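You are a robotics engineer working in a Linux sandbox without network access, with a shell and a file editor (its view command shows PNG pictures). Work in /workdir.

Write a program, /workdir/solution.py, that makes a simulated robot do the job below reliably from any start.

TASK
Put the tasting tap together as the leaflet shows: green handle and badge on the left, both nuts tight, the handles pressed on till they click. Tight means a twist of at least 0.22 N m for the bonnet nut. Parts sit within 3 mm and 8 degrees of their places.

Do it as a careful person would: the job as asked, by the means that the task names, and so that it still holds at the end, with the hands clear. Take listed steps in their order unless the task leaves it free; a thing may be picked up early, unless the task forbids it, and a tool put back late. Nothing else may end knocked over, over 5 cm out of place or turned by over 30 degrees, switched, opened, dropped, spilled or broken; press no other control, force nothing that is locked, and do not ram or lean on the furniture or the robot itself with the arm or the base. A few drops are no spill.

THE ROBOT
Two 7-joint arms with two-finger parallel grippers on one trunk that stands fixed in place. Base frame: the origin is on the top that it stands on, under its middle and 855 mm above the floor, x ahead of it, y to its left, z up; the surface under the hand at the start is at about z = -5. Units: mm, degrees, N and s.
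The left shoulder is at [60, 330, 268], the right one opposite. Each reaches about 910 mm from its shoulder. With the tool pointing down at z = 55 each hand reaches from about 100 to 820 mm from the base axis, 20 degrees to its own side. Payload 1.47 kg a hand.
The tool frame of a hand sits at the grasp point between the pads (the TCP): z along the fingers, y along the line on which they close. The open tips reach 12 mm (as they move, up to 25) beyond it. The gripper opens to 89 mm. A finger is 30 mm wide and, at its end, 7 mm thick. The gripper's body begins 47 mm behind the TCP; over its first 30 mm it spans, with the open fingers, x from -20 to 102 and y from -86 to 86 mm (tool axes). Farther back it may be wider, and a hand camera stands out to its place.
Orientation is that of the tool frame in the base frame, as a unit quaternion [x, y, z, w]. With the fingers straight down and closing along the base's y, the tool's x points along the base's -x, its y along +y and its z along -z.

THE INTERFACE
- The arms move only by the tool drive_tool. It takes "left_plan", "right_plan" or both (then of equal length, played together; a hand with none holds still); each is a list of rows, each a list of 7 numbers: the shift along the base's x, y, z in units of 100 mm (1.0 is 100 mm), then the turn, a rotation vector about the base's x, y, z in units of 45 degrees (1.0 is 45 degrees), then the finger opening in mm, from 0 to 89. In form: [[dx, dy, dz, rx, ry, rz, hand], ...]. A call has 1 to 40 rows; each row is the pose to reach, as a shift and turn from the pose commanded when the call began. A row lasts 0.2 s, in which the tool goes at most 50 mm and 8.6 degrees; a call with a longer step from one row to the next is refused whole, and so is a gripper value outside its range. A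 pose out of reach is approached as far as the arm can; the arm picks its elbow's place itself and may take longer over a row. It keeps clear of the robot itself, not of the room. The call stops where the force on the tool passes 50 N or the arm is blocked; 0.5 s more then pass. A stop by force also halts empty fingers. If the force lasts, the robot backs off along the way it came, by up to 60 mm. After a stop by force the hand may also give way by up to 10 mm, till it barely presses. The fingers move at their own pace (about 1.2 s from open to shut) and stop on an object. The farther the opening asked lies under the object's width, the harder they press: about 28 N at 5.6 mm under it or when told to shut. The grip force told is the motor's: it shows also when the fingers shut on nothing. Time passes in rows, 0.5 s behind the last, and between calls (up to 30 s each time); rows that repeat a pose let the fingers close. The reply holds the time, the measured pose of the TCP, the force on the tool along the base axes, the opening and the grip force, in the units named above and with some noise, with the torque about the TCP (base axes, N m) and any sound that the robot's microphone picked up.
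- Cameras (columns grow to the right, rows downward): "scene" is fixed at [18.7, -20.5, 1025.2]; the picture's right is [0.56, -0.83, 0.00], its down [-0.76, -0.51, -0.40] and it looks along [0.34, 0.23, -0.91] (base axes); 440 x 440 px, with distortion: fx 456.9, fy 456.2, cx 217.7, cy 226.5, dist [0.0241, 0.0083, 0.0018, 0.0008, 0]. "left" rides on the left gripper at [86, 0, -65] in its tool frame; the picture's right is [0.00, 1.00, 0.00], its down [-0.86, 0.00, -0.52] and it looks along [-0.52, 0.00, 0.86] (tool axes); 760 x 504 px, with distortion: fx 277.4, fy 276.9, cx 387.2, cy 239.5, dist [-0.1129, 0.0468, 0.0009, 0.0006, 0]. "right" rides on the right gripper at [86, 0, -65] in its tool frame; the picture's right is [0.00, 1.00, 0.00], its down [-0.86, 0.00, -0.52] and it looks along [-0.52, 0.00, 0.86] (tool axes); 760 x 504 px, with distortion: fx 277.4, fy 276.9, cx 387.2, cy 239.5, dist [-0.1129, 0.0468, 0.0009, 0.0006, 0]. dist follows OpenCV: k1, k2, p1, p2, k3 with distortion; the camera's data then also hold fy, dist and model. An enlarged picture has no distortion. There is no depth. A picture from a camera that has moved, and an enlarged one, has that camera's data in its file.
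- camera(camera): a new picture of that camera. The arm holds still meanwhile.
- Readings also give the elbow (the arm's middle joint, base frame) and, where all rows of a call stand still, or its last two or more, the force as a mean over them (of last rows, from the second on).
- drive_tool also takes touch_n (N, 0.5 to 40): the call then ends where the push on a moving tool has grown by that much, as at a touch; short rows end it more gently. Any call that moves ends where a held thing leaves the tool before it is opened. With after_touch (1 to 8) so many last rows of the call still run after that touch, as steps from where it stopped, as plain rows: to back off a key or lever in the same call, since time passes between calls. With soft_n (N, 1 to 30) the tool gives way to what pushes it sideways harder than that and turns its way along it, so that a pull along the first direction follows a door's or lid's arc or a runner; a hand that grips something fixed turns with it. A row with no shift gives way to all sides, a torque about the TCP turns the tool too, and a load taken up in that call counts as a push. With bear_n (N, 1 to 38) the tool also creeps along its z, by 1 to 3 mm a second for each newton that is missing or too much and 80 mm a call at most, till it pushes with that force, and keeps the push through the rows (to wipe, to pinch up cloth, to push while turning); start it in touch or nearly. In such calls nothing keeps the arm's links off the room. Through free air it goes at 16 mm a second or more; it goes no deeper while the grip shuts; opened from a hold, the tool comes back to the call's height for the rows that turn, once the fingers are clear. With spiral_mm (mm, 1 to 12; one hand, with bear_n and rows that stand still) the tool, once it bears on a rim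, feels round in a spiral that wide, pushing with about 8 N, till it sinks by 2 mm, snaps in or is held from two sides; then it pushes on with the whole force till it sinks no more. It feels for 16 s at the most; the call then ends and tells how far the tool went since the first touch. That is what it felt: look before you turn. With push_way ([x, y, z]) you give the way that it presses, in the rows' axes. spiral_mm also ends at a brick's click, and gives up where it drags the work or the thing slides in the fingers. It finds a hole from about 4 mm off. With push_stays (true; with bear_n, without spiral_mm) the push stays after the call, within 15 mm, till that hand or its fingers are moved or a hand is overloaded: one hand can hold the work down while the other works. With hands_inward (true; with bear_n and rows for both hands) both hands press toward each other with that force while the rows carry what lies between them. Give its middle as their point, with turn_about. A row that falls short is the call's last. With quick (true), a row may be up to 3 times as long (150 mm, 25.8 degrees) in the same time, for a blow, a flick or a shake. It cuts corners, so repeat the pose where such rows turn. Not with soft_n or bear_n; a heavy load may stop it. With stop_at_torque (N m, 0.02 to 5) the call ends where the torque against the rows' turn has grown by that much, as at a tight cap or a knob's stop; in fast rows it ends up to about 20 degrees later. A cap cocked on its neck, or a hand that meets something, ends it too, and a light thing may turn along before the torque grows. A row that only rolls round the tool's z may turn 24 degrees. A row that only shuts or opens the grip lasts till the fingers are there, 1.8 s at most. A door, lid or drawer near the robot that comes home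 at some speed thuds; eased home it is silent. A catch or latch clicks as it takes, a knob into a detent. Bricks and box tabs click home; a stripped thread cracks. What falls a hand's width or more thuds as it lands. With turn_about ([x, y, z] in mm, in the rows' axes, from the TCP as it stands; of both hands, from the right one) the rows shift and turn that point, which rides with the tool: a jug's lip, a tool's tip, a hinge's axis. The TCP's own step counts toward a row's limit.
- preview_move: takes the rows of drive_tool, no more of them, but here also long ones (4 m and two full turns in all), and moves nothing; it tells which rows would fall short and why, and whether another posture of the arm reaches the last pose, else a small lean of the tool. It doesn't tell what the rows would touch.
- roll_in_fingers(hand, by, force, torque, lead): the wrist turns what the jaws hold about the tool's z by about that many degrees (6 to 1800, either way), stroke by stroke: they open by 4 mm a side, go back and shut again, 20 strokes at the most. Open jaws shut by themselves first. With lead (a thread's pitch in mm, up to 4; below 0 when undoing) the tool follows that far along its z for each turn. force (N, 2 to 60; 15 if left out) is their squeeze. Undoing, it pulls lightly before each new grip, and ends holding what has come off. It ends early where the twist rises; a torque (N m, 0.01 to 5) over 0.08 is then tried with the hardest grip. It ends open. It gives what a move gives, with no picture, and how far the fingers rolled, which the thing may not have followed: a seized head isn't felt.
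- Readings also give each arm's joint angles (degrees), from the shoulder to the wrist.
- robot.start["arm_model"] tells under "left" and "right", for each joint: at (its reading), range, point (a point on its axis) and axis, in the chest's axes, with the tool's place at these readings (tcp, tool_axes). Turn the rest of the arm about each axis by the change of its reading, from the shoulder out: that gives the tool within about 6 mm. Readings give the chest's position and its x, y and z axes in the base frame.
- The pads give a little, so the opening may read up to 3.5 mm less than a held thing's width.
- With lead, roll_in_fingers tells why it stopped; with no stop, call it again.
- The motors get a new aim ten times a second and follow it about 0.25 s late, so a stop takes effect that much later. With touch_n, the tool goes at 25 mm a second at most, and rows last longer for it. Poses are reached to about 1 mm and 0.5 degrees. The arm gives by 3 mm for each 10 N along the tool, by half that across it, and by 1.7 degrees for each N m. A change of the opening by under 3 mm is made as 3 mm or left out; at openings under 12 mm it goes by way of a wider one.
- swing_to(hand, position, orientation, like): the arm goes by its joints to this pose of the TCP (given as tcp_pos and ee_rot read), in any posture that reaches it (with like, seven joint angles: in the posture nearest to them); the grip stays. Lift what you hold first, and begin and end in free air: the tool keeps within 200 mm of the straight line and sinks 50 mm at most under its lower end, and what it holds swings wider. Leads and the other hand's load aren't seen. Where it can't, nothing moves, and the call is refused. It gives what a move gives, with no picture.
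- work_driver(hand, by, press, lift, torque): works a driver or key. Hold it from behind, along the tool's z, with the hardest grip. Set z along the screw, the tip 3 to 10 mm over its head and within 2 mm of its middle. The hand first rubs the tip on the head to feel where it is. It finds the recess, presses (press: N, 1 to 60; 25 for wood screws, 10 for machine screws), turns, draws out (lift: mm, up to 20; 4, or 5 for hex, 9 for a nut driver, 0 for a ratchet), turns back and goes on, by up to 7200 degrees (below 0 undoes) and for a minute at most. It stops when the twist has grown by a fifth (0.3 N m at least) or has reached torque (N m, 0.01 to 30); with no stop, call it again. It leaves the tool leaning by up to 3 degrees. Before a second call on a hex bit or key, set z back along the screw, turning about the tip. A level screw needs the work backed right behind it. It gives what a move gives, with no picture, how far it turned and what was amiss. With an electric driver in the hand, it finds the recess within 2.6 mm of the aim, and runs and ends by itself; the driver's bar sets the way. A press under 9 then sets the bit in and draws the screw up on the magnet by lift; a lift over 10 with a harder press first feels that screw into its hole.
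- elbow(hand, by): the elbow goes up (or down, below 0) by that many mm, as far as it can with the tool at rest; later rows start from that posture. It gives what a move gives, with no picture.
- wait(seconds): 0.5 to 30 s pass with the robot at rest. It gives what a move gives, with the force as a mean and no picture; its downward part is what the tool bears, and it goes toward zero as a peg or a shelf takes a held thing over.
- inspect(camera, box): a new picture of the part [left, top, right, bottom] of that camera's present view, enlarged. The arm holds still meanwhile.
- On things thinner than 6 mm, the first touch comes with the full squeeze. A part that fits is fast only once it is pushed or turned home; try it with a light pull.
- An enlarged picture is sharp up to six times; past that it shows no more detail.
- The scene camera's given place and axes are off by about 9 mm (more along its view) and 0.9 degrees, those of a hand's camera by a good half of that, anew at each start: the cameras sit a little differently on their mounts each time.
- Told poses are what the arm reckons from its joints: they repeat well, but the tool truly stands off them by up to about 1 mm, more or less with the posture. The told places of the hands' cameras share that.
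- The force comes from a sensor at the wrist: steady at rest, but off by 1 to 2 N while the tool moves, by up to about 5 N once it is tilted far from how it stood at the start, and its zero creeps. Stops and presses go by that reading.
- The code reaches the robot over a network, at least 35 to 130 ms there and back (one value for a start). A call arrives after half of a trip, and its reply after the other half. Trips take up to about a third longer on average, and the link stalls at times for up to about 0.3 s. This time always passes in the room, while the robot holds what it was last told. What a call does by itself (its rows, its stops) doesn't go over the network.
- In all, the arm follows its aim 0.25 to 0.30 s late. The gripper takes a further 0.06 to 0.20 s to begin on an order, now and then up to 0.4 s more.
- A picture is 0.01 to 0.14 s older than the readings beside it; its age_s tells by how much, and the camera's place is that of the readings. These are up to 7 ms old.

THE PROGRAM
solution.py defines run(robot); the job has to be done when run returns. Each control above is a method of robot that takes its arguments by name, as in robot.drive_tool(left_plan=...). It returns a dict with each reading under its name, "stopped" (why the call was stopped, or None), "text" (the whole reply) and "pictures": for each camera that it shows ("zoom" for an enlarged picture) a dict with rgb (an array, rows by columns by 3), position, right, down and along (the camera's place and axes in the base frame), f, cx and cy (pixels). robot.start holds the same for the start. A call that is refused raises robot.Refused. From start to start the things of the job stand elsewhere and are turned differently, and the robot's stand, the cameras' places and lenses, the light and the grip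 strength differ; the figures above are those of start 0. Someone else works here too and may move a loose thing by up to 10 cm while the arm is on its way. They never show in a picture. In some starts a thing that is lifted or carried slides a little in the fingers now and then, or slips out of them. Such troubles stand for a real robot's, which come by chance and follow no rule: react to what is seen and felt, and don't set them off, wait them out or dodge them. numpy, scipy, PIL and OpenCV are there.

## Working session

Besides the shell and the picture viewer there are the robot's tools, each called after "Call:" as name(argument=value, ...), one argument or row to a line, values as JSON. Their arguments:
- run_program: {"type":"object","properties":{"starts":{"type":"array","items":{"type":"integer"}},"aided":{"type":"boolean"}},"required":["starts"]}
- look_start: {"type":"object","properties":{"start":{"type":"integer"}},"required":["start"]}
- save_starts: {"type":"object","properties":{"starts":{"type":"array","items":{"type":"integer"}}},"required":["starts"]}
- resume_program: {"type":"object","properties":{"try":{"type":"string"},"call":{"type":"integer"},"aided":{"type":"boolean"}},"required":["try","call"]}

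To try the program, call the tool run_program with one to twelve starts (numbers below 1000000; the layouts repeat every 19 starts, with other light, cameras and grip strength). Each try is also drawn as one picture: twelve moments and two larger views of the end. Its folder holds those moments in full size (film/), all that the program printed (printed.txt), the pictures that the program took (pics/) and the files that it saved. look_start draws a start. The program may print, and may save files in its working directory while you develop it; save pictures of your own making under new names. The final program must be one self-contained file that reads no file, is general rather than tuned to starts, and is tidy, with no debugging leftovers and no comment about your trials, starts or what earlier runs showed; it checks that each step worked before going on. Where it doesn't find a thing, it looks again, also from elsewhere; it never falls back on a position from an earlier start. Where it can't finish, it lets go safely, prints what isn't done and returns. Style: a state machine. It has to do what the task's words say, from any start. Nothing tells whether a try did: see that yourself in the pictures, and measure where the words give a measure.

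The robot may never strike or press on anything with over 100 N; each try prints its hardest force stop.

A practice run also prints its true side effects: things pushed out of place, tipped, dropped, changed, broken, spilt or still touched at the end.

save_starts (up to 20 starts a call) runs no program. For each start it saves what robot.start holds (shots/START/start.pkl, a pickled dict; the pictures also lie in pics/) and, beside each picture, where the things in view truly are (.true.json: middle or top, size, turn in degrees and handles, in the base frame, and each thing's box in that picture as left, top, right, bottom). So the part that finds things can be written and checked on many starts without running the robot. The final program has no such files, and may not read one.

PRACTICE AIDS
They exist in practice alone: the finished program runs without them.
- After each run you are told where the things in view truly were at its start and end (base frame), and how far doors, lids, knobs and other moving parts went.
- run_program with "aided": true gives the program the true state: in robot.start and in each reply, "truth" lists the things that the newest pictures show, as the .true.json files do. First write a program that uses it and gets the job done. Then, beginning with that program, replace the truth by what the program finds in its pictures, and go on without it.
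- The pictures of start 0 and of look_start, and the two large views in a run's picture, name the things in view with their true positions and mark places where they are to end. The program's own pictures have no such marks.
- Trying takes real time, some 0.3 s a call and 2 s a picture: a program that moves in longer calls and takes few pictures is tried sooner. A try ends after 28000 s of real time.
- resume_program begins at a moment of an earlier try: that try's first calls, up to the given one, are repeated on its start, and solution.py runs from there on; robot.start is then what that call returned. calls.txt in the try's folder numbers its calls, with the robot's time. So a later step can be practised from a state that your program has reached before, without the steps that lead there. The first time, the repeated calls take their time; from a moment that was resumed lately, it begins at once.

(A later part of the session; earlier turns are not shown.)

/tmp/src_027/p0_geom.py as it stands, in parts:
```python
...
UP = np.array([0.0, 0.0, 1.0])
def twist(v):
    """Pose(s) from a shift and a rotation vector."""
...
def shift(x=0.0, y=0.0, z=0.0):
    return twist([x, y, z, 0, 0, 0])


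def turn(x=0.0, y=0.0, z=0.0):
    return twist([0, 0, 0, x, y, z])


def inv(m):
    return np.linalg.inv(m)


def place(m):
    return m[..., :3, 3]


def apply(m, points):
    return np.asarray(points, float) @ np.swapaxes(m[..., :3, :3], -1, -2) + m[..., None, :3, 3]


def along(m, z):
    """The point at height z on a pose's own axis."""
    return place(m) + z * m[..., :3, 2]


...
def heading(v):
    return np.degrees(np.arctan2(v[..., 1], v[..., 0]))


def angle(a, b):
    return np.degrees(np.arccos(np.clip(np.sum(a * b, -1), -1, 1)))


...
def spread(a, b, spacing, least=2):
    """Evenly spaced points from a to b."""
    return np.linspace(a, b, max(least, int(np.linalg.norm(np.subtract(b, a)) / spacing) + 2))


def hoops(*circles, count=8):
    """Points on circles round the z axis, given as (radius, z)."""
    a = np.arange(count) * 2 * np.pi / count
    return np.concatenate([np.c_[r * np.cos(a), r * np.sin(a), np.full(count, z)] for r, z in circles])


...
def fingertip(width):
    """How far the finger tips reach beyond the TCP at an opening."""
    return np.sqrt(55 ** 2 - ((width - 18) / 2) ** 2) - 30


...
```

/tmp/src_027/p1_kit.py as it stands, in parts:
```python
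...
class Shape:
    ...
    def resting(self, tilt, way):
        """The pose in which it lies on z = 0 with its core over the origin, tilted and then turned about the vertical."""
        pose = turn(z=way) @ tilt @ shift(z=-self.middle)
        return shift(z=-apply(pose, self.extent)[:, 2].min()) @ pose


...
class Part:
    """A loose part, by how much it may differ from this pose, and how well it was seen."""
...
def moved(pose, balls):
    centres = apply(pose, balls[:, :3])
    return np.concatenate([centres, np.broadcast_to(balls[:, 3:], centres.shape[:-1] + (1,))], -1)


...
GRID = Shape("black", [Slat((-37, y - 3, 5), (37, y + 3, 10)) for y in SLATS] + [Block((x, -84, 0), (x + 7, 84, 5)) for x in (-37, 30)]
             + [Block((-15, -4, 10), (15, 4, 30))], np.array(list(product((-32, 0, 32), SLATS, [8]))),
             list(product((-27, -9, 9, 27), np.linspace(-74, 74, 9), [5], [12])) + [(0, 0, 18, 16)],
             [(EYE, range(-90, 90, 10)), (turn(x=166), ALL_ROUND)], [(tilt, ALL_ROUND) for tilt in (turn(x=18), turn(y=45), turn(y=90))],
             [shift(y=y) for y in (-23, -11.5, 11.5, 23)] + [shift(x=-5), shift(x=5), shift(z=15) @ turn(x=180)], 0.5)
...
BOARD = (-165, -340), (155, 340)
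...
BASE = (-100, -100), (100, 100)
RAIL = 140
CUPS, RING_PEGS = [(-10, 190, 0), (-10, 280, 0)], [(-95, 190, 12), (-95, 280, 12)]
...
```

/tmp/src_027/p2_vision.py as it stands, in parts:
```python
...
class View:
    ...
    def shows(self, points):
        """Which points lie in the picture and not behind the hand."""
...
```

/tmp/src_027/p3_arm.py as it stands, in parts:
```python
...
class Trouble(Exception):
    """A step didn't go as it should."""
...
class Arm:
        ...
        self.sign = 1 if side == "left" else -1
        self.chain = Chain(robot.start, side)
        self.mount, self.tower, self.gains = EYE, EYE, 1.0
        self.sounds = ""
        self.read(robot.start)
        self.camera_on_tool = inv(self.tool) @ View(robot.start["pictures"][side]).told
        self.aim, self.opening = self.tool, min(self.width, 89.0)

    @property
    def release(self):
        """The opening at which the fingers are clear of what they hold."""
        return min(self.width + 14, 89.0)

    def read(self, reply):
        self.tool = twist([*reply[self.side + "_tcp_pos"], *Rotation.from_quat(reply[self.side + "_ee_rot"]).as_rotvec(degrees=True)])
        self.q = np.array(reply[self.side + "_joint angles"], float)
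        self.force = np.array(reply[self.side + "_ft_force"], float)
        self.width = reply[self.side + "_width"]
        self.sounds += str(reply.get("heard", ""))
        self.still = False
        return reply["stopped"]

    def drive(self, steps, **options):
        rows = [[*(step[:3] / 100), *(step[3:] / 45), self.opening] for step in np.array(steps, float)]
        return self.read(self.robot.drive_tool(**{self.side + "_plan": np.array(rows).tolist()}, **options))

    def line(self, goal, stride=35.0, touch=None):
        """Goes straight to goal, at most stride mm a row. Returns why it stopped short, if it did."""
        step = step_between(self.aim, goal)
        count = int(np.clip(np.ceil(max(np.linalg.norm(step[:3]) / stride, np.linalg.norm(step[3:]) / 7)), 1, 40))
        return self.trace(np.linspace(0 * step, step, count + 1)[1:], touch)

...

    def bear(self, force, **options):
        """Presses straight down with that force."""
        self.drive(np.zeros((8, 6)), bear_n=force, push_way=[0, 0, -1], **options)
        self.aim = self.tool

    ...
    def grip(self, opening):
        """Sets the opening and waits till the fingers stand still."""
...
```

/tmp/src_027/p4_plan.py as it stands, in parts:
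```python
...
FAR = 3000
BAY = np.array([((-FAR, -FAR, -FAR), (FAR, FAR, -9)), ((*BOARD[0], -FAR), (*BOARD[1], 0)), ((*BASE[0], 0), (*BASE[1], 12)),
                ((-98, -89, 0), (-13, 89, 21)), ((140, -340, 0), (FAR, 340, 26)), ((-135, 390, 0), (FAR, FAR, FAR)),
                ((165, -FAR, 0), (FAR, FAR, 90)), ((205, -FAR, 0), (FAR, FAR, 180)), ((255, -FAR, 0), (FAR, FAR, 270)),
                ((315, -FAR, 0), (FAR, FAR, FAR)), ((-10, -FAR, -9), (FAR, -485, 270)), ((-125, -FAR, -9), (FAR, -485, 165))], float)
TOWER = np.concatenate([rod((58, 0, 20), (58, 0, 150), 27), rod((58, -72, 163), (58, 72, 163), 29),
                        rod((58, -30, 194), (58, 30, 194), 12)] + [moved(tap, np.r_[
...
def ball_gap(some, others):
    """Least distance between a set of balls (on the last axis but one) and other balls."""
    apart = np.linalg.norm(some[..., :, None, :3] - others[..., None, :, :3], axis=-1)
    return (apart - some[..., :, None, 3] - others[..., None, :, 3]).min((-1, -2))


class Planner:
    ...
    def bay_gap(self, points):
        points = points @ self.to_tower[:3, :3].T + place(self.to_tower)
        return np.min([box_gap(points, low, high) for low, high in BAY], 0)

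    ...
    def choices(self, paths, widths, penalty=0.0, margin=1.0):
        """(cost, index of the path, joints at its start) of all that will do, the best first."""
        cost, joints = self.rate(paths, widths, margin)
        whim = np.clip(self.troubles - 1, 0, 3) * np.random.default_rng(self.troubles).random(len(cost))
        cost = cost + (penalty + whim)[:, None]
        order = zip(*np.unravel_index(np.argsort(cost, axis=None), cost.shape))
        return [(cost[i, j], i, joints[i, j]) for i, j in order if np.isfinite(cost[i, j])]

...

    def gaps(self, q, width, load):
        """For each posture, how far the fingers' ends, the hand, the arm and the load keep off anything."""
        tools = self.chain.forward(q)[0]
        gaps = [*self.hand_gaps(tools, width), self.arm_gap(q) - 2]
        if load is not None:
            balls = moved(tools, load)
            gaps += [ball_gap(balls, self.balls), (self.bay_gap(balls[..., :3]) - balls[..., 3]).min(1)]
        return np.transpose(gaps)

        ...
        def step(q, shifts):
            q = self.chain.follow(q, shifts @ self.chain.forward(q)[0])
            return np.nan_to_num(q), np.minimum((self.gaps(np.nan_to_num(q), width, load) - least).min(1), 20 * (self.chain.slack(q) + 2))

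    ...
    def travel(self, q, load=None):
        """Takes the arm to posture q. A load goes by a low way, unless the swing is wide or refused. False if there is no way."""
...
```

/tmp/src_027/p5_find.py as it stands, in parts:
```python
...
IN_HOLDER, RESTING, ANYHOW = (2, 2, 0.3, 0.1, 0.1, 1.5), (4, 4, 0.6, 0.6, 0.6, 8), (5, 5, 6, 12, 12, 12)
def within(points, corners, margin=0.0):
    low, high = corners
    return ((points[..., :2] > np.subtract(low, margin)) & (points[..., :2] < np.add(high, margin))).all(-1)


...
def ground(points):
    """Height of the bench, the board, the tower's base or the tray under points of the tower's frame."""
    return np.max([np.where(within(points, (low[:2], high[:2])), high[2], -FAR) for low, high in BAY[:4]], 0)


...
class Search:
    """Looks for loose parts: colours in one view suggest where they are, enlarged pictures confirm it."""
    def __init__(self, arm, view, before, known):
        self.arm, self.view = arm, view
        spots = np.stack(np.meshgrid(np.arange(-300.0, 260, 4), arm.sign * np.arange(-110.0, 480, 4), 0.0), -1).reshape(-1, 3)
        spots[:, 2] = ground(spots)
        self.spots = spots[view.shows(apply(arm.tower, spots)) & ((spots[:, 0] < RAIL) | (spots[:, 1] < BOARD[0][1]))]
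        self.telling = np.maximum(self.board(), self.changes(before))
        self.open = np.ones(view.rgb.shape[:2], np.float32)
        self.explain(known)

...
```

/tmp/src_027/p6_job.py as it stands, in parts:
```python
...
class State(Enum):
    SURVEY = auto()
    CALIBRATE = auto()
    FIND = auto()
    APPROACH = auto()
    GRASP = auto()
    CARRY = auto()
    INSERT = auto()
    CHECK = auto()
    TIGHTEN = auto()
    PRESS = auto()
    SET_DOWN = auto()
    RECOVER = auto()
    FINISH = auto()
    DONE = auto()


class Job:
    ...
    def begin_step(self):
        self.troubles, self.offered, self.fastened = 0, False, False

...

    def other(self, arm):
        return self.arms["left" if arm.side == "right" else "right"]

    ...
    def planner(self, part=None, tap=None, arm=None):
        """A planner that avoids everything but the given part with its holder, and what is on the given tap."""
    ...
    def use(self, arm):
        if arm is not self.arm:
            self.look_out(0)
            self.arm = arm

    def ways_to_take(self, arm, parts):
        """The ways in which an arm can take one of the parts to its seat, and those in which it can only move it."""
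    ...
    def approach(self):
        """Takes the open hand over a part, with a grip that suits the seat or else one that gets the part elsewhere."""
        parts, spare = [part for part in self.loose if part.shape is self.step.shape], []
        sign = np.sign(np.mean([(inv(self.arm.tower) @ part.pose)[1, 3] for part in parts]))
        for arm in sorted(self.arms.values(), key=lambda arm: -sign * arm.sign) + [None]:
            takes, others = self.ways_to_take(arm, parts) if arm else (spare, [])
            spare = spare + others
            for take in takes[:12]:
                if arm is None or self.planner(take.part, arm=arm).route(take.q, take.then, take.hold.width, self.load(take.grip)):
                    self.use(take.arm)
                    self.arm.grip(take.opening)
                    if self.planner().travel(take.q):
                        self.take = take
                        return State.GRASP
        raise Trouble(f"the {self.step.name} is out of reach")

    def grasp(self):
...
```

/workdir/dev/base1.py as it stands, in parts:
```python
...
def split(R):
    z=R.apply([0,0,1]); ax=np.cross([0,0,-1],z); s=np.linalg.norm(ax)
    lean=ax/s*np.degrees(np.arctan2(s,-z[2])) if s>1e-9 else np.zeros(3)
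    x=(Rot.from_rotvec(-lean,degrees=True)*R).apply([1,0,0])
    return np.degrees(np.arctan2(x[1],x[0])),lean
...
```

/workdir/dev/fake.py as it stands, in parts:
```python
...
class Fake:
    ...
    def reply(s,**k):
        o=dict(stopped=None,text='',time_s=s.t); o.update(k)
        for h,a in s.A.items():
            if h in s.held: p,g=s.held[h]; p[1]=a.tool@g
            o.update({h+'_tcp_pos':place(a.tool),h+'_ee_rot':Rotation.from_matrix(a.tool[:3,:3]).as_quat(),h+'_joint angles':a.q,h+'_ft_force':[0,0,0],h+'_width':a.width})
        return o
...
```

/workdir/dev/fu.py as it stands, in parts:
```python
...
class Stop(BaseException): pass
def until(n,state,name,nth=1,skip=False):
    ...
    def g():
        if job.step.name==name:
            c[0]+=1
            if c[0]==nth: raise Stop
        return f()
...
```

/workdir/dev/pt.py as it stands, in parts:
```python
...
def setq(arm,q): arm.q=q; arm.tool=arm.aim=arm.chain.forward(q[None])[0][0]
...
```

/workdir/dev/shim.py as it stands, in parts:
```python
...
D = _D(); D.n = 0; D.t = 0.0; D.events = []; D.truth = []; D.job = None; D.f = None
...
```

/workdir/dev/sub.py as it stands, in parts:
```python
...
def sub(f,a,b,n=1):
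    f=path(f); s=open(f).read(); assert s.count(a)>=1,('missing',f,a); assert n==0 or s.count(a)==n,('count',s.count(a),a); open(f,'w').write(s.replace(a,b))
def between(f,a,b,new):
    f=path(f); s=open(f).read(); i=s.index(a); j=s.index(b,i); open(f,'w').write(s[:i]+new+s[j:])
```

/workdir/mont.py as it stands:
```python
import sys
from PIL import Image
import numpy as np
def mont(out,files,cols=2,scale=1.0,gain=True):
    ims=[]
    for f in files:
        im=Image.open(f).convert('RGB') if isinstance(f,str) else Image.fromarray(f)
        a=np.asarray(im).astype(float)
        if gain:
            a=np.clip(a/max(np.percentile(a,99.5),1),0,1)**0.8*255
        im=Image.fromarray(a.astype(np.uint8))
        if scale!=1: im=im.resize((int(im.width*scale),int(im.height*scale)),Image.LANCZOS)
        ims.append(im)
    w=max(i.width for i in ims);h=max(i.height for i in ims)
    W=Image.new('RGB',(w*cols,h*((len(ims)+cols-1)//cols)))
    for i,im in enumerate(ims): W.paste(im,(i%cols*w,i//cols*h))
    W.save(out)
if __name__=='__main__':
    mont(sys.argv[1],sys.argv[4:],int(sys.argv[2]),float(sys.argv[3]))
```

```bash
cd /workdir && P=runs/027_start123/pics; M=$(ls dev/mont.py mont.py 2>/dev/null | head -1); python $M /tmp/a.png 3 0.62 $P/419_zoom.png $P/422_zoom.png $P/435_right.png $P/442_zoom.png $P/446_right.png $P/453_zoom.png; sed -n 360,480p runs/027_start118/calls.txt | grep -v -E "inspect|wait" | tr '\n' ';' | sed 's/ s / /g'; ls runs/027_start118/pics | grep png | tail -110 | grep -v zoom | tr '\n' ' '
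```

```text
360 697.0 drive_tool;363 700.7 drive_tool;366 704.4 drive_tool;367 705.9 drive_tool;368 706.9 drive_tool;369 709.0 drive_tool;370 710.0 drive_tool;371 711.0 drive_tool;372 712.6 drive_tool;373 713.9 drive_tool;374 715.3 swing_to;376 716.4 camera;383 735.9 drive_tool;384 737.6 swing_to;385 739.2 drive_tool;388 749.1 drive_tool;391 758.7 drive_tool;392 761.1 drive_tool;393 762.9 drive_tool;394 764.5 drive_tool;395 765.5 drive_tool;396 766.6 drive_tool;397 768.1 drive_tool;398 769.5 drive_tool;399 771.0 swing_to;401 772.1 camera;408 798.2 drive_tool;409 800.5 swing_to;411 801.6 camera;418 819.7 drive_tool;420 820.8 camera;427 841.6 drive_tool;428 842.8 drive_tool;429 845.5 swing_to;430 848.6 drive_tool;433 856.2 drive_tool;436 863.1 drive_tool;437 864.7 drive_tool;438 865.7 drive_tool;439 867.5 drive_tool;440 868.5 drive_tool;443 900.4 drive_tool;444 902.1 swing_to;445 902.9 drive_tool;446 911.1 drive_tool;447 912.5 drive_tool;448 914.1 drive_tool;449 917.2 drive_tool;450 918.9 swing_to;451 919.9 drive_tool;453 921.0 camera;459 936.6 drive_tool;460 939.6 swing_to;461 941.2 drive_tool;464 950.7 drive_tool;467 959.9 drive_tool;468 962.0 drive_tool;469 963.0 drive_tool;470 964.8 drive_tool;471 965.8 drive_tool;474 970.7 drive_tool;475 973.9 swing_to;476 977.0 swing_to;477 978.8 drive_tool;263_right.png 313_right.png 361_right.png 397_right.png 419_right.png 445_right.png 456_right.png 466_right.png 501_right.png 542_right.png 584_right.png 
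```

View /tmp/a.png

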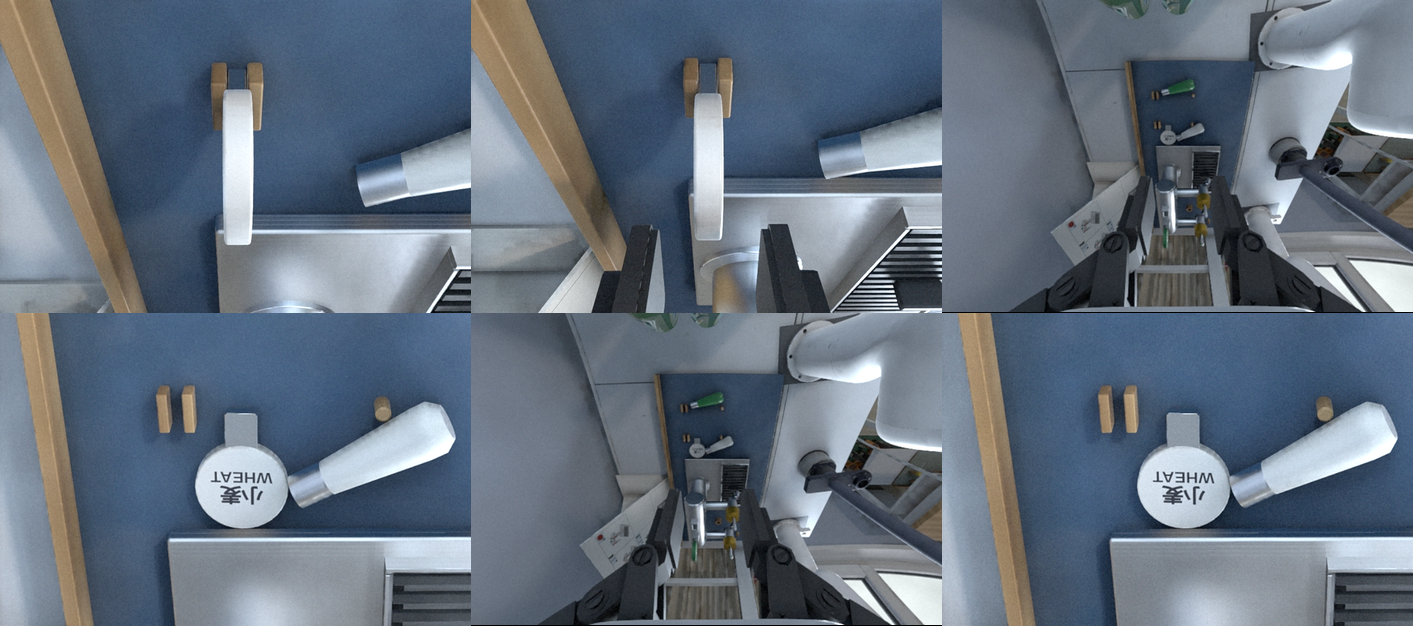

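```bash
cd /workdir && cp solution.py /workdir/dev/solution_027_11of12.py && cat dev/x_drop.py dev/drops.py dev/rr.py dev/rc.py dev/fu.py; ls runs | grep 025 | tr '\n' ' '; wc -l dev/fake.py
```

```text
# ---- emulated drops: every part is let fall once on its way
import random
random.seed()
D.dropped = set(); D.plan = None; Job.PATIENCE = 7
_travel, _trace, _swing, _finish = Planner.travel, Arm.trace, Arm.swing, Job.finish
def _fall(arm):
    D.plan = None; D.dropped.add(D.job.step.name); w = arm.opening
    log('DROP', D.job.step.name, _rel(arm.tool @ inv(D.job.grip)))
    arm.grip(arm.width + 10); arm.grip(w); raise Trouble('dropped ' + D.job.step.name)
def _t(self, q, load=None):
    if load is not None and D.job.step.name not in D.dropped: D.plan = D.plan or random.choice(['walk', 'swing', 'swing'])
    r = _travel(self, q, load)
    if r and D.plan: _fall(self.arm)
    return r
def _tr(self, steps, touch=None):
    if D.plan == 'walk': _trace(self, steps[:random.randint(1, len(steps))]); _fall(self)
    return _trace(self, steps, touch)
def _sw(self, q):
    if D.plan and random.random() < .75: _swing(self, self.q + random.uniform(.05, .95) * (q - self.q)); _fall(self)
    return _swing(self, q)
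def _fin(self):
    if self.todo and len(self.first_views) == 2:
        st = self.todo.pop(0); print('GAVE UP', st.name); log('GAVEUP', st.name); self.begin_step()
        if self.holding: self.let_go([])
        if st.shape is LEVER: self.todo = [s for s in self.todo if s.tap != st.tap]
        if self.todo: return State.FIND
    return _finish(self)
def _tight(self): self.done.append(self.todo.pop(0)); self.begin_step(); return State.FIND
Planner.travel, Arm.trace, Arm.swing, Job.finish, Job.tighten = _t, _tr, _sw, _fin, _tight
_print = print
def print(*a, **k):
    if k or str(a[0]).startswith(('GAVE', 'Not', 'The')): _print(*a, **k)
# drops.py STARTS: per step the drop, the best finder fit after it and the troubles
import sys,re,glob,itertools
AB={'is out of reach':'reach',"isn't found":'nofind',"isn't on its seat":'noseat','no longer':'gone','in the way':'block','missed':'miss',"doesn't go in":'noin',"can't be put":'noput','no place':'noplace',"isn't seen in":'unseen','stopped on':'STOP','met something':'met',"come along":'slip','no way':'noway','finds a way':'noway'}
for s in sys.argv[1:]:
    L=open(sorted(glob.glob(f'/workdir/runs/*_start{s}'))[-1]+'/log.txt').read().split('\n'); cur=None; rec=[]
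    for l in L:
        m=re.match(r'\[(\d+) \d+s\] STATE (\w+) (.*)',l)
        if m:
            st=m[2]
            if cur is None or cur['name']!=m[3]: cur=dict(name=m[3],drop='',fit=(0,''),tr=[],res='ok',n=m[1],nf=0); rec.append(cur)
            if st=='set_down': cur['tr'].append('SD')
            if st=='find' and cur['drop']: cur['nf']+=1
        elif ' DROP ' in l: cur['drop']=re.sub(r'\.\d','',l[l.index('('):].split(' ')[0])+')'; cur['n']=l[1:].split()[0]
        elif 'GAVEUP' in l: cur['res']='FAIL'
        elif 'TROUBLE' in l and 'dropped' not in l: cur['tr'].append(next((v for k,v in AB.items() if k in l),l[-40:]))
        elif ' seen ' in l and cur['nf']==1 and st=='find':
            sh=l.split()[3]; k=cur['name'].split()
            if sh.lower() in (k[-1],k[-1]+'_'+k[0]) and not re.search(r'tilt 0\.[0-3]@',l) :
                sc=float(l.split()[-1][1:])
                if sc>cur['fit'][0]: cur['fit']=(sc,l[1:].split()[0]+re.sub(r'\.\d','',l[l.index('('):l.index(' x@')]).replace('tilt ','t')+')')
    for r in rec:
        if r['name'] and (r['tr'] or r['res']!='ok'): print(s,r['n'],r['name'].replace('bonnet ','').replace('seal ',''),r['res'],r['drop'],'->',r['fit'][1],r['fit'][0],' '.join(k+(str(n) if (n:=len(list(g)))>1 else '') for k,g in itertools.groupby(t for t in r['tr'] if t!='noseat')))
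    print(s,'clean:',[r['name'].split()[-1] for r in rec if r['name'] and not r['tr'] and r['res']=='ok'])
# replay a fitted pose in the fake till it is seated: python dev/rr.py START:CALL ...
import sys; A=sys.argv[1:]; sys.argv=sys.argv[:1]
exec(open('/workdir/dev/rc.py').read())
for a in A:
    job,part=case(*map(int,a.split(':'))); print(a,_rel(part.pose)); st=State.APPROACH; t=time.process_time()
    try:
        while st is not State.INSERT and job.troubles<6:
            was=st; st=getattr(job,st.name.lower())()
            if was is State.GRASP: print('   grip',job.arm.side,_rel(job.arm.tower@job.grip),job.take.hold.width,job.take.hold.seats)
            if was is State.SET_DOWN: print('   put',_rel(shift(z=-70)@job.arm.tool@inv(job.grip)))
        print('  ',st,'cpu %.0f'%(time.process_time()-t))
    except Trouble as e: print('  ',st,e)
# reach cases: python dev/rc.py START:CALL ...
import sys
exec(open('/workdir/dev/fu.py').read())
import collections
def ev(s): return pickle.load(open(sorted(glob.glob(f'/workdir/runs/*_start{s}'))[-1]+'/events.pkl','rb'))
def SH(n): return HANDLES[n[7:]] if n.startswith('HANDLE_') else BADGES[n[6:]] if n.startswith('BADGE_') else globals()[n]
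def case(s,n):
    d=max((e for e in ev(s) if e[0]=='fit' and e[1]==n),key=lambda e:e[2]['edges'])[2]; sh=SH(d['shape']); m=inv(d['tower'])@d['pose']
    name=next(st.name for st in leaflet() if st.shape is sh)
    job=until(s%19,'approach',name,skip=True); part=next(p for p in job.loose if p.shape is sh)
    next(p for p in R.P if p[1] is part.pose)[1]=R.T@m; part.pose=R.T@m
    return job,part
if len(sys.argv)>1:
  for a in sys.argv[1:]:
    job,part=case(*map(int,a.split(':'))); print(a,_rel(part.pose))
    for arm in job.arms.values():
        pl=job.planner(part,arm=arm); H=job.step.handling
        for room in (9,):
            takes=pl.takes(part,H,room)
            tools=[(h,part.pose@g) for h in H.holds for g in H.alike(h.grip) if angle((part.pose@g)[:3,2],-UP)<65]
            g=np.array([np.ravel(pl.hand_gaps(t[None],min(h.width+room,89))) for h,t in tools])
            print('  ',arm.side,'tools',len(tools),'tips ok',(g[:,0]>0).sum(),'rest ok',(g[:,1]>1).sum(),'both',((g[:,0]>0)&(g[:,1]>1)).sum(),'takes',len(takes),'routes',sum(job.planner(arm=arm).route(arm.q,t.q,t.opening) is not None for t in takes[:12:3]))
# exec this; job=until(layout, state, stepname[, nth]) runs the fake till that state begins
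__name__='x'
exec(open('/workdir/dev/fake.py').read())
class Stop(BaseException): pass
def until(n,state,name,nth=1,skip=False):
    global R
    R=Fake(n); os.makedirs(f'/tmp/fake/u',exist_ok=True); os.chdir(f'/tmp/fake/u'); D.state=''
    D.job=job=Job(_Proxy(R)); f=getattr(job,state); c=[0]
    def g():
        if job.step.name==name:
            c[0]+=1
            if c[0]==nth: raise Stop
        return f()
    setattr(job,state,g)
    if skip:
        while job.step.name!=name:
            st=job.todo.pop(0); job.done.append(st)
            p=next(p for p in R.P if p[0] is st.shape and p[1][2,3]<100); p[1]=R.T@st.seat
    try: job.run()
    except Stop: pass
    delattr(job,state)
    return job
def why(pl,tools,width):
    names=['pad','back','link','knuckle']*2+['palm','box','camera','stalk']; T=pl.arm.tower
    for tool in tools:
        c=apply(inv(tool),pl.balls[:,:3]); G=np.array([box_gap(c,b.low,b.high)-pl.balls[:,3] for b in fingers(width)+HAND]); i,j=np.unravel_index(G.argmin(),G.shape)
        print('   ',_rel(tool@turn(x=180),pl.arm),names[i],round(G.min(),1),moved(inv(T),pl.balls[j:j+1])[0].round(),'bay',np.ravel(pl.hand_gaps(tool[None],width)).round(1))
025_start78 025_start81 025_start84 025_start86 025_start89 025_start92 68 dev/fake.py
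```

```bash
cd /workdir && cat dev/fake.py; python dev/drops.py $(ls runs | grep 025 | sed 's/025_start//') | cut -c1-220
```

```text
"""Kinematic stand-in for the robot: tests the state machine and the planner without pictures. usage: fake.py starts"""
import os; os.environ['OMP_NUM_THREADS']='1'
exec(open('/workdir/dev/pt.py').read().split("def park(a)")[0])
exec(open('/workdir/dev/shim.py').read())
class Fake:
    class Refused(Exception): pass
    def __init__(s,n,P=None,T=None):
        s.start=pickle.load(open(f'/workdir/shots/{n}/start.pkl','rb')); s.T=tower(n) if T is None else T; s.P=P or truth_parts(n); s.t=0
        s.A={h:Arm(s,h) for h in('left','right')}; s.held={}
        for a in s.A.values(): setq(a,a.q)
    def reply(s,**k):
        o=dict(stopped=None,text='',time_s=s.t); o.update(k)
        for h,a in s.A.items():
            if h in s.held: p,g=s.held[h]; p[1]=a.tool@g
            o.update({h+'_tcp_pos':place(a.tool),h+'_ee_rot':Rotation.from_matrix(a.tool[:3,:3]).as_quat(),h+'_joint angles':a.q,h+'_ft_force':[0,0,0],h+'_width':a.width})
        return o
    def drive_tool(s,left_plan=None,right_plan=None,touch_n=None,bear_n=None,**k):
        h='left' if left_plan else 'right'; a=s.A[h]; rows=np.array(left_plan or right_plan); assert len(rows)<=40; m0=a.tool
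        d=np.diff(np.r_[np.zeros((1,7)),rows],axis=0); assert np.linalg.norm(d[:,:3],axis=1).max()<=.5 and np.linalg.norm(d[:,3:6],axis=1).max()*45<=8.6
        for r in rows:
            q=a.chain.follow(a.q[None],stepped(m0,r[:6]*[100,100,100,45,45,45]),rounds=5)[0]; s.t+=.2
            if np.isnan(q).any() or (a.chain.slack(q)<-4 and q[3]>45): print('   LIMIT',D.state,D.job.step.name,a.q); break
            setq(a,q)
        s.t+=.5; w=rows[-1,6]
        if h in s.held and w>a.width:
            p=s.held.pop(h)[0]; m=s.T@D.job.step.seat@shift(z=D.job.step.handling.proud)
            if np.linalg.norm(place(m)-place(p[1]))<4: p[1]=m
        if h not in s.held:
            for p in s.P:
                pw=D.job.take.hold.width if D.job.take else 0
                if w<pw<a.width and ball_gap(np.r_[along(a.tool,fingertip(pw)-4),0][None],moved(p[1],p[0].balls))<9 and p[0] is D.job.step.shape: s.held[h]=p,inv(a.tool)@p[1]; w=pw; break
            a.width=w
        return s.reply(**({'heard':'snap'} if bear_n else {}))
    def swing_to(s,hand,position,orientation,like):
        a=s.A[hand]; s.t+=1+np.abs(like-a.q).max()/50; setq(a,np.array(like)); return s.reply()
    def roll_in_fingers(s,hand,**k):
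        p=min((p for p in s.P if p[0] is NUT),key=lambda p:np.linalg.norm(place(p[1])-place(s.A[hand].tool))); p[1][2,3]=s.T[2,3]+182; s.t+=100
        return s.reply(stopped='the twist at the wrist rose to the torque asked for')
    def wait(s,seconds): s.t+=seconds; return s.reply()
    def camera(s,camera):
        p=dict(s.start['pictures'][camera])
        if camera in s.A: p.update(zip(('right','down','along','position'),(s.A[camera].tool@CAM)[:3].T))
        return dict(pictures={camera:p,'zoom':p})
    def inspect(s,camera,box): return s.camera(camera)
def truth_parts(n):
    if os.path.exists('/workdir/dev/poses.pkl'):
        P=[p for p in parts(n%19) if p[0] is not NUT and p[0] not in HANDLES.values()]
        P=[[a,tower(n)@inv(tower(n%19))@b] for a,b in P]
        return P+[[NUT if k=='NUT' else HANDLES[k[7:]],tower(n)@m] for k,m in pickle.load(open('/workdir/dev/poses.pkl','rb'))[n%19]]
    return parts(n)
def _fit(self,*a):
    g=self.pose(np.zeros(6)); sh=LEVER if self.shape is STEM else self.shape
    c={COLLARS:[R.T@Calibration.BETWEEN],COLLAR:[R.T@t@shift(z=COLLAR_Z) for t in TAPS.values()],SLOT:[R.T@t for t in SLOTS.values()]}.get(sh) or [p[1] for p in R.P if p[0] is sh]
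    m=min(c,key=lambda m:np.linalg.norm(place(m)-place(g))); m=m@turn(z=heading((inv(m)@g)[:3,0]))
    seen=self.view.shows(apply(m,self.shape.extent)).mean()
    if seen<.35: print('   HIDDEN',D.state,D.job.step.name,_name(self.shape),round(seen,2))
    ok=float(np.linalg.norm(place(m)-place(g))<25); return Fit(m if ok else g,ok,ok,0)
def _init(self,view,shape,guess,sigma,pivot=None): self.view,self.shape,self.sigma,self.pivot,self.rest=view,shape,np.array(sigma,float),EYE,guess
Fitter.__init__=_init
colour_cast=lambda v,t:1.0
find_board=lambda v:(R.T,.5)
Search.__init__=lambda s,arm,view,before,known:setattr(s,'arm',arm)
Search.parts=lambda s,shape,count:[Part(shape,p[1],RESTING,1.) for p in R.P if p[0] is shape and (inv(R.T)@p[1])[1,3]*s.arm.sign>80 and p[1][2,3]<100]
_run=run
def one(n,**k):
    global R
    R=Fake(n,**k); os.makedirs(f'/tmp/fake/{n}',exist_ok=True); os.chdir(f'/tmp/fake/{n}'); print(n,end=': ',flush=True); _run(R); print('   robot %.0f s, cpu %.0f s, calls %d'%(R.t,time.process_time(),D.n),flush=True)
if __name__=='__main__': one(int(sys.argv[1]))
78 89 drip grid ok (90,224,130) -> 111(83,224,1 t0@83) 0.85 
78 165 left lever ok (10,222,114) -> 190(-22,46,18 t91@-91) 0.47 
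78 242 right lever FAIL (4,28,200) ->  0 reach6
78 532 left ring ok (-22,100,260) ->  0 
78 602 left nut ok (-75,-149,189) -> 625(-79,-153,1 t0@-28) 0.86 
78 681 green badge ok (90,-253,99) -> 701(144,-291,31 t88@123) 0.74 SD
78 825 green handle ok (73,-261,164) -> 848(24,-247,9 t86@168) 0.8 
78 clean: ['badge']
81 88 drip grid FAIL (-65,18,245) -> 110(-70,19,44 t165@90) 0.66 gone SD noplace SD
81 199 left lever ok (2,252,93) ->  0 
81 301 left ring ok (-32,88,258) ->  0 
81 404 left nut ok (-98,-145,279) -> 427(-57,-118,25 t148@103) 0.7 
81 544 right nut FAIL (-71,-141,149) -> 564(-80,-130,3 t7@-138) 0.71 reach2 SD
81 647 white badge ok (89,-169,99) -> 671(50,-180,10 t90@-75) 0.72 SD
81 758 green handle ok (22,-235,166) -> 783(-5,-187,8 t85@-175) 0.79 
81 846 white handle ok (4,-111,166) ->  0 
81 clean: ['lever', 'ring', 'badge']
84 85 drip grid FAIL (-52,30,248) -> 108(-194,92,5 t0@-150) 0.66 miss2 SD noplace SD noplace SD noplace SD noplace SD noplace SD noplace
84 209 left lever ok (1,125,192) ->  0 
84 265 right lever FAIL  ->  0 gone reach2 nofind reach2 gone
84 1046 left ring ok (-21,98,246) ->  0 
84 1117 left nut ok (-87,-163,188) -> 1140(-85,-164,1 t0@-59) 0.82 
84 1196 green badge ok (89,-252,98) -> 1219(130,-215,31 t92@-99) 0.68 SD
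84 1317 white badge ok (89,-168,99) ->  0 
84 1391 green handle FAIL (58,-185,270) -> 1416(98,-207,9 t86@-62) 0.8 reach6
84 clean: []
86 104 drip grid ok (44,200,70) -> 127(46,201,0 t1@-0) 0.88 gone SD2
86 222 left lever ok (11,190,144) -> 247(-89,79,19 t90@-1) 0.57 block
86 306 right lever FAIL  ->  0 reach8
86 1032 left ring ok (-20,101,246) ->  0 
86 1101 left nut ok (-108,-154,128) -> 1124(-102,-151,1 t0@-56) 0.88 
86 1207 white badge FAIL (80,-84,214) -> 1236(4,-45,19 t41@79) 0.62 reach gone3 reach
86 1502 green handle ok (11,-313,108) -> 1526(7,-307,8 t85@122) 0.76 
86 clean: ['badge']
89 86 drip grid ok (90,225,130) -> 108(89,225,1 t1@158) 0.87 
89 162 left lever ok (5,158,160) -> 187(-19,8,18 t88@90) 0.52 
89 530 right lever ok (-26,-18,239) -> 555(-91,78,20 t91@2) 0.52 reach2 STOP
89 608 left ring ok (-53,147,151) ->  0 
89 680 right ring ok (-53,148,279) ->  0 
89 758 left nut ok (-34,36,250) -> 784(-82,-251,4 t1@-42) 0.7 
89 849 right nut FAIL (-71,235,234) -> 879(-28,306,21 t179@160) 0.79 reach2
89 977 green badge ok (103,-213,95) -> 1012(101,-216,0 t2@77) 0.8 reach4
89 1113 white badge FAIL (95,-146,125) -> 1137(76,-156,7 t89@131) 0.66 reach4
89 1263 white handle ok (-2,-85,234) -> 1285(-1,-89,17 t0@-64) 0.69 
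89 clean: ['handle']
92 86 drip grid FAIL (45,128,266) -> 108(32,254,32 t168@136) 0.73 SD noplace SD noplace SD noplace SD noplace SD noplace SD noplace SD noplace SD noplace
92 162 left lever ok (-6,269,78) -> 187(4,245,6 t90@-71) 0.58 
92 367 right lever ok (117,49,280) -> 421(146,121,6 t90@153) 0.53 gone
92 512 left ring ok (-40,208,152) ->  0 
92 581 right ring FAIL (-10,-36,367) ->  0 reach6
92 696 left nut ok (-51,1,259) ->  0 
92 751 right nut FAIL  ->  0 reach8
92 882 green badge FAIL (108,-168,149) -> 902(102,-136,13 t52@-99) 0.81 reach6
92 988 white badge FAIL  ->  0 reach4 gone reach
92 1138 green handle ok (19,-164,162) ->  0 
92 1221 white handle ok (-11,-68,280) -> 1243(-14,-142,9 t85@-1) 0.91 
92 clean: []
```

```bash
cd /workdir
cat dev/sub.py; cat > /tmp/e1.py <<'E'
exec(open('/workdir/dev/sub.py').read())
sub('p4_plan.py','''    def gaps(self, q, width, load):''','''    def drags(self, part):
        """Ways to draw a part into the open with the shut fingers: (cost, tool poses, joints at their start), the best first."""
        pulls = hoops((50, 0), count=16)
        track = twist(np.c_[pulls, 0 * pulls][:, None] * np.linspace(0.2, 1, 5)[:, None])
        rubs = np.minimum(ball_gap(moved(track, part.balls), self.balls), 0)
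        rubs += 4 * np.minimum(self.bay_gap(apply(track @ part.pose, part.shape.extent)).min(-1), 0)
        over = moved(track[:, -1] @ shift(*part.middle), np.array([(0, 0, 40, 60), (0, 0, 130, 110)]))
        room = np.minimum(ball_gap(over, self.balls), 10) + (self.bay_gap(over[..., :3]) - over[..., 3]).min(1)
        costs = -rubs.mean(1) - room / 4
        best, paths = np.argsort(costs)[:5], []
        for pull, spin, lean in product(track[best, -1], range(0, 360, 30), range(-60, 61, 20)):
            touch = shift(*part.middle) @ turn(z=spin) @ turn(x=180) @ turn(y=lean) @ shift(15 * np.sign(lean), 0, -fingertip(0))
            paths.append([shift(z=20) @ touch @ shift(z=-30), shift(z=20) @ touch, touch, pull @ touch, shift(z=20) @ pull @ touch])
        paths = np.array(paths)
        penalty = np.repeat(costs[best], len(paths) // len(best)) + angle(paths[:, 0, :3, 2], -UP) / 30
        return [(cost, paths[i], q) for cost, i, q in self.choices(paths, [0], penalty, 3)]

    def gaps(self, q, width, load):''')
sub('p6_job.py','''    APPROACH = auto()
''','''    APPROACH = auto()
    DRAG = auto()
''')
sub('p6_job.py','''        parts, spare = [part for part in self.loose if part.shape is self.step.shape], []
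        sign = np.sign(np.mean([(inv(self.arm.tower) @ part.pose)[1, 3] for part in parts]))
        for arm in sorted(self.arms.values(), key=lambda arm: -sign * arm.sign) + [None]:
            takes, others = self.ways_to_take(arm, parts) if arm else (spare, [])
''','''        spare = []
        for arm in self.nearest_arms() + [None]:
            takes, others = self.ways_to_take(arm, self.wanted) if arm else (spare, [])
''')
sub('p6_job.py','''        raise Trouble(f"the {self.step.name} is out of reach")
''','''        return State.DRAG

    def drag(self):
        """Draws a part that no grip reaches into the open, with the shut fingers bearing lightly on it."""
        for arm, part in product(self.nearest_arms(), self.wanted):
            for _, (_, over, touch, end, clear), q in self.planner(part, arm=arm).drags(part)[:24:3]:
                self.use(arm)
                arm.grip(0)
                if self.planner().travel(q):
                    if not (arm.line(over, 4, touch=3) or arm.line(touch, 2, touch=3)):
                        raise Trouble(f"the {self.step.name} is no longer where it was")
                    arm.bear(5, place(end) - place(touch))
                    arm.line(clear, 8)
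                    self.troubles += 1
                    return State.FIND
        raise Trouble(f"the {self.step.name} is out of reach")
''')
sub('p6_job.py','''    def other(self, arm):
''','''    @property
    def wanted(self):
        return [part for part in self.loose if part.shape is self.step.shape]

    def nearest_arms(self):
        """Both arms, first the one on whose side the wanted parts lie."""
        side = np.mean([(inv(self.arm.tower) @ part.pose)[1, 3] for part in self.wanted])
        return sorted(self.arms.values(), key=lambda arm: -side * arm.sign)

    def other(self, arm):
''')
sub('p3_arm.py','''    def bear(self, force, **options):
        """Presses straight down with that force."""
        self.drive(np.zeros((8, 6)), bear_n=force, push_way=[0, 0, -1], **options)
''','''    def bear(self, force, pull=(0, 0, 0), **options):
        """Presses straight down with that force, and meanwhile shifts slowly by pull."""
        self.drive(spread(np.zeros(6), [*pull, 0, 0, 0], 2, 8), bear_n=force, push_way=[0, 0, -1], **options)
''')
E
python /tmp/e1.py && ./build.sh; sed -n 1,40p dev/pt.py | cut -c1-220
```

```text
import glob
def path(f): return f if f.startswith('/') else glob.glob('/workdir/src/'+f+'*')[0]
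def sub(f,a,b,n=1):
    f=path(f); s=open(f).read(); assert s.count(a)>=1,('missing',f,a); assert n==0 or s.count(a)==n,('count',s.count(a),a); open(f,'w').write(s.replace(a,b))
def between(f,a,b,new):
    f=path(f); s=open(f).read(); i=s.index(a); j=s.index(b,i); open(f,'w').write(s[:i]+new+s[j:])
1741 solution.py
exec(open('/workdir/dev/vt.py').read())
import time
class FakeRobot:
    def __init__(s,n): s.start=pickle.load(open(f'/workdir/shots/{n}/start.pkl','rb'))
def setq(arm,q): arm.q=q; arm.tool=arm.aim=arm.chain.forward(q[None])[0][0]
HD={1:(196,),2:(132,241),3:(-12,),5:(187,),7:(155,-72),8:(-84,-62),9:(197,206),10:(123,-85),11:(111,),15:(196,100),17:(156,),18:(31,)}
def parts(n):
    T=tower(n); out=[]
    for t in layout(n)[2]:
        c=np.array(t['centre']); p=apply(inv(T),[c])[0]
        if t['name']=='bonnet nut':
            d=(-1,0) if p[0]<-140 else (0,-1); R=turn(z=heading(T[:3,0])+heading(np.array(d)))@turn(y=t['tilt']); out.append([NUT,shift(*c)@R@shift(z=-10)])
        if t['name']=='tap handle': out.append([HANDLES['white' if p[1]>-190 else 'green'],shift(*c)@turn(z=heading(T[:3,0])+(HD[n][int(p[1]>-190)] if t['tilt']>20 else 0))@turn(y=t['tilt'])@shift(z=-42)])
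    for sh,p in((GRID,(90,225,0)),(LEVER,(-10,190,0)),(LEVER,(-10,280,0)),(RING,(-95,190,12)),(RING,(-95,280,12)),(BADGES['green'],(90,-255,0)),(BADGES['white'],(90,-170,0))): out.append([sh,T@shift(*p)])
    return out
def park(a): return [[a.tower@shift(20,250 if a.sign>0 else -280,400)@turn(z=90*a.sign)@turn(x=180)]]
def test(n):
    r=FakeRobot(n); A={h:Arm(r,h) for h in('left','right')}; T=tower(n); P=parts(n); done=[]; o=f'{n}:'; t0=time.time()
    for a in A.values(): a.tower=T
    oth=lambda a:A['right' if a.side=='left' else 'left']
    hold=moved(T,np.array([(-10,190,8,16),(-10,280,8,16),(-95,190,8,10),(-95,280,8,10),(90,-255,8,15),(90,-170,8,15),(-10,-255,18,6),(-10,-170,18,6),(-10,-255,8,6),(-10,-170,8,6)],float))
    balls=lambda ex=None,tap=0: np.concatenate([hold if ex is None or ex[1][2,2]<.9 else hold[np.linalg.norm(hold[:,:2]-place(ex[1])[:2],axis=1)>12]]+[moved(p[1],p[0].balls) for p in P if p is not ex]+[moved(T@s.seat,s.s
    def gopark(a):
        pl=Planner(a,oth(a),balls()); ch=sorted(pl.choices(np.array(park(a)),[60]),key=lambda c:c[0]+apart(a.q,c[2]))
        for c in ch[:8]:
            if pl.route(a.q,c[2],60) is not None: setq(a,c[2]); return ''
        return ' NOPARK'+a.side
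    a=A['left']; over=apply(inv(T),[place(a.tool)])[0,1]-250
    for k in range(int(max(over,0)/10)): setq(a,a.chain.follow(a.q[None],shift(*(-10*T[:3,1]))@a.tool)[0])
    for a in A.values(): o+=gopark(a)
    for st in leaflet():
        c=[p for p in P if p[0] is st.shape]
        if not c: o+=' (none)'; continue
        p=c[0]; a=A['left' if apply(inv(T),[place(p[1])])[0,1]>0 else 'right']
        if st.name=='left bonnet nut': o+=gopark(A['left'])
        tk=Planner(a,oth(a),balls(p)); pu=Planner(a,oth(a),balls(p,st.tap or 0)); ok=None; w=st.handling.width+20
        tr=transfers(tk,pu,p[1],T@st.seat,st.handling,w)
        if not tr or tr[0].cost>8: w-=11; tr=transfers(tk,pu,p[1],T@st.seat,st.handling,w); o+=' -'
        for k,t in enumerate(tr[:10]):
            r1=tk.route(a.q,t.take_q,w); r2=r1 and tk.route(t.take_q,t.put_q,st.handling.width,moved(inv(t.take_grip),st.shape.balls))
```

```bash
cd /workdir && cat > /tmp/e2.py <<'E'
exec(open('/workdir/dev/sub.py').read())
sub('p6_job.py','''product(self.nearest_arms(), self.wanted):''','''product(self.nearest_arms(), [part for part in self.wanted if part.sigma != IN_HOLDER]):''')
between('p4_plan.py','BAY = np.array','TOWER =','''BAY = np.array([((-FAR, -FAR, -FAR), (FAR, FAR, -9)), ((*BOARD[0], -FAR), (*BOARD[1], 0)), ((*BASE[0], 0), (*BASE[1], 12)),
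                ((-98, -89, 0), (-13, 89, 21)), ((RAIL, BOARD[0][1], 0), (*BOARD[1], 26)), ((-135, 390, 0), (FAR, FAR, FAR)),
                *(((x, LEAFLET_END, -9), (FAR, FAR, z)) for x, z in ((165, 90), (205, 180), (255, 270))),
                ((315, -FAR, 0), (FAR, FAR, FAR)), ((-10, -FAR, -9), (FAR, -485, 270)), ((-125, -FAR, -9), (FAR, -485, 165))], float)
''')
sub('p1_kit.py','RAIL = 140','RAIL, LEAFLET_END = 140, -125')
sub('p5_find.py','''        self.spots = spots[view.shows(apply(arm.tower, spots)) & ((spots[:, 0] < RAIL) | (spots[:, 1] < BOARD[0][1]))]
''','''        free = (spots[:, 0] < RAIL) | (spots[:, 1] < LEAFLET_END) & ~within(spots, BOARD, (15, 0))
        self.spots = spots[view.shows(apply(arm.tower, spots)) & free]
''')
sub('/workdir/dev/fake.py',"        s.t+=.5; w=rows[-1,6]\n","""        s.t+=.5; w=rows[-1,6]
        if D.state=='drag' and touch_n and len(rows)<12 and abs(rows[-1,2]+.2)<.01: return s.reply(stopped='touch')
        if D.state=='drag' and bear_n:
            p=min(s.P,key=lambda p:np.linalg.norm(along(p[1],p[0].middle)-along(m0,24))); p[1]=shift(*rows[-1,:3]*100)@p[1]
            e=apply(inv(s.T)@p[1],p[0].extent); p[1]=shift(z=(ground(e)-e[:,2]).max())@p[1]
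""")
E
python /tmp/e2.py && ./build.sh
cat > dev/mc.py <<'E'
# Monte Carlo of dropped poses in the fake: python dev/mc.py LAYOUT 'step name' N SEED x0 x1 y0 y1 [restindex]
import sys; A=sys.argv[1:]; sys.argv=sys.argv[:1]
exec(open('/workdir/dev/fu.py').read())
import copy
n,name,N,seed=int(A[0]),A[1],int(A[2]),int(A[3]); box=np.array(A[4:8],float)
job=until(n,'approach',name,skip=True); rng=np.random.default_rng(seed); sh=job.step.shape
q0={h:a.q for h,a in job.arms.items()}; P0=[p[1].copy() for p in R.P]; mine=[p for p in R.P if p[0] is sh and p[1][2,3]<100][0]
_print=print
def print(*a,**k): pass
for i in range(N):
    for p,m in zip(R.P,P0): p[1]=m.copy()
    for h in q0:
        for a in (R.A[h],job.arms[h]): setq(a,q0[h]); a.width=a.opening=40
    R.held={}; job.holding=False; job.begin_step(); job.loose=[Part(p[0],p[1],RESTING,1.) for p in R.P if p is not mine and p[1][2,3]<100 and not (p[0] is GRID and sh is not GRID)]
    while True:
        m=shift(rng.uniform(*box[:2]),rng.uniform(*box[2:]))@sh.resting(sh.rests[int(A[8]) if len(A)>8 else -1][0],rng.uniform(0,360)); e=apply(m,sh.extent); g=ground(e)
        if np.ptp(g)>0: continue
        m=shift(z=g[0])@m; pl=job.planner()
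        if ball_gap(moved(R.T@m,sh.balls),pl.balls)>-4 and pl.bay_gap(apply(R.T@m,sh.extent)).min()>-.1: break
    if os.environ.get('I') and str(i) not in os.environ['I'].split(): continue
    mine[1]=R.T@m; st=State.FIND; tr=[]; t=time.process_time()
    Search.parts=lambda s,shape,count:[Part(shape,p[1],RESTING,1.) for p in R.P if p[0] is shape and (inv(R.T)@p[1])[1,3]*s.arm.sign>-30 and p[1][2,3]<100]
    try:
        while st is not State.INSERT and job.troubles<6:
            was=st; st=getattr(job,st.name.lower())()
            if was in (State.DRAG,State.SET_DOWN): tr.append(was.name[:4]+str(along(inv(R.T)@mine[1],sh.middle)[:2].round().astype(int)))
            if was is State.SET_DOWN and sh is GRID:
                k=inv(R.T)@mine[1]; up=k[2,2]>-0.05; y=k[:3,1] if abs(k[2,1])<abs(k[2,0]) else np.cross(UP,k[:3,0]); tr.append('up' if up else 'down')
                mine[1]=R.T@shift(*place(k)[:2])@sh.resting(sh.rests[1-up][0],heading(y)-90)
        res='ok' if st is State.INSERT else 'LOOP'
    except Trouble as e: res='FAIL '+str(e)[-25:]
    if res!='ok' or os.environ.get('V') or any('DRAG' in x for x in tr): _print(i,along(m,sh.middle).round().astype(int),'@%.0f'%heading(m[:3,2]),*tr,res,'%.0fs'%(time.process_time()-t),flush=True)
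E
(timeout 550 python dev/mc.py 9 'white badge' 14 1 10 200 -230 -60 > /tmp/m1.txt 2>&1 &  timeout 550 python dev/mc.py 4 'green handle' 24 1 -90 200 -300 0 > /tmp/m2.txt 2>&1; wait); cat /tmp/m1.txt /tmp/m2.txt | cut -c1-200
```

```text
1742 solution.py
0 [ 190 -177   -5] @152 FAIL is no longer where it was 1s
1 [  96 -207    4] @145 SET_[ -80 -220] SET_[ -80 -220] SET_[ -80 -220] SET_[ -80 -220] SET_[ -80 -220] LOOP 94s
4 [  63 -203    4] @-11 SET_[ -90 -220] SET_[ -80 -220] SET_[ -80 -220] SET_[ -80 -220] SET_[ -80 -220] LOOP 91s
5 [  46 -216    4] @-52 SET_[ -90 -220] SET_[ -80 -220] SET_[ -80 -220] SET_[ -80 -220] SET_[ -80 -220] LOOP 96s
6 [  62 -229    4] @-128 SET_[ -80 -220] SET_[ -80 -220] SET_[ -80 -220] SET_[ -80 -220] SET_[ -80 -220] LOOP 96s
7 [ 193 -204   -5] @174 SET_[ -90 -220] SET_[ -80 -220] SET_[ -80 -220] SET_[ -80 -220] SET_[ -80 -220] LOOP 89s
8 [ 180 -158   -5] @-148 FAIL is no longer where it was 1s
0 [ 185 -206    4] @152 FAIL stopped on its way (None) 6s
7 [119 -49  13] @101 FAIL en handle is out of reach 2s
17 [ 190 -180    4] @106 FAIL stopped on its way (None) 5s
19 [-32  -4  34] @-87 FAIL is no longer where it was 2s
```

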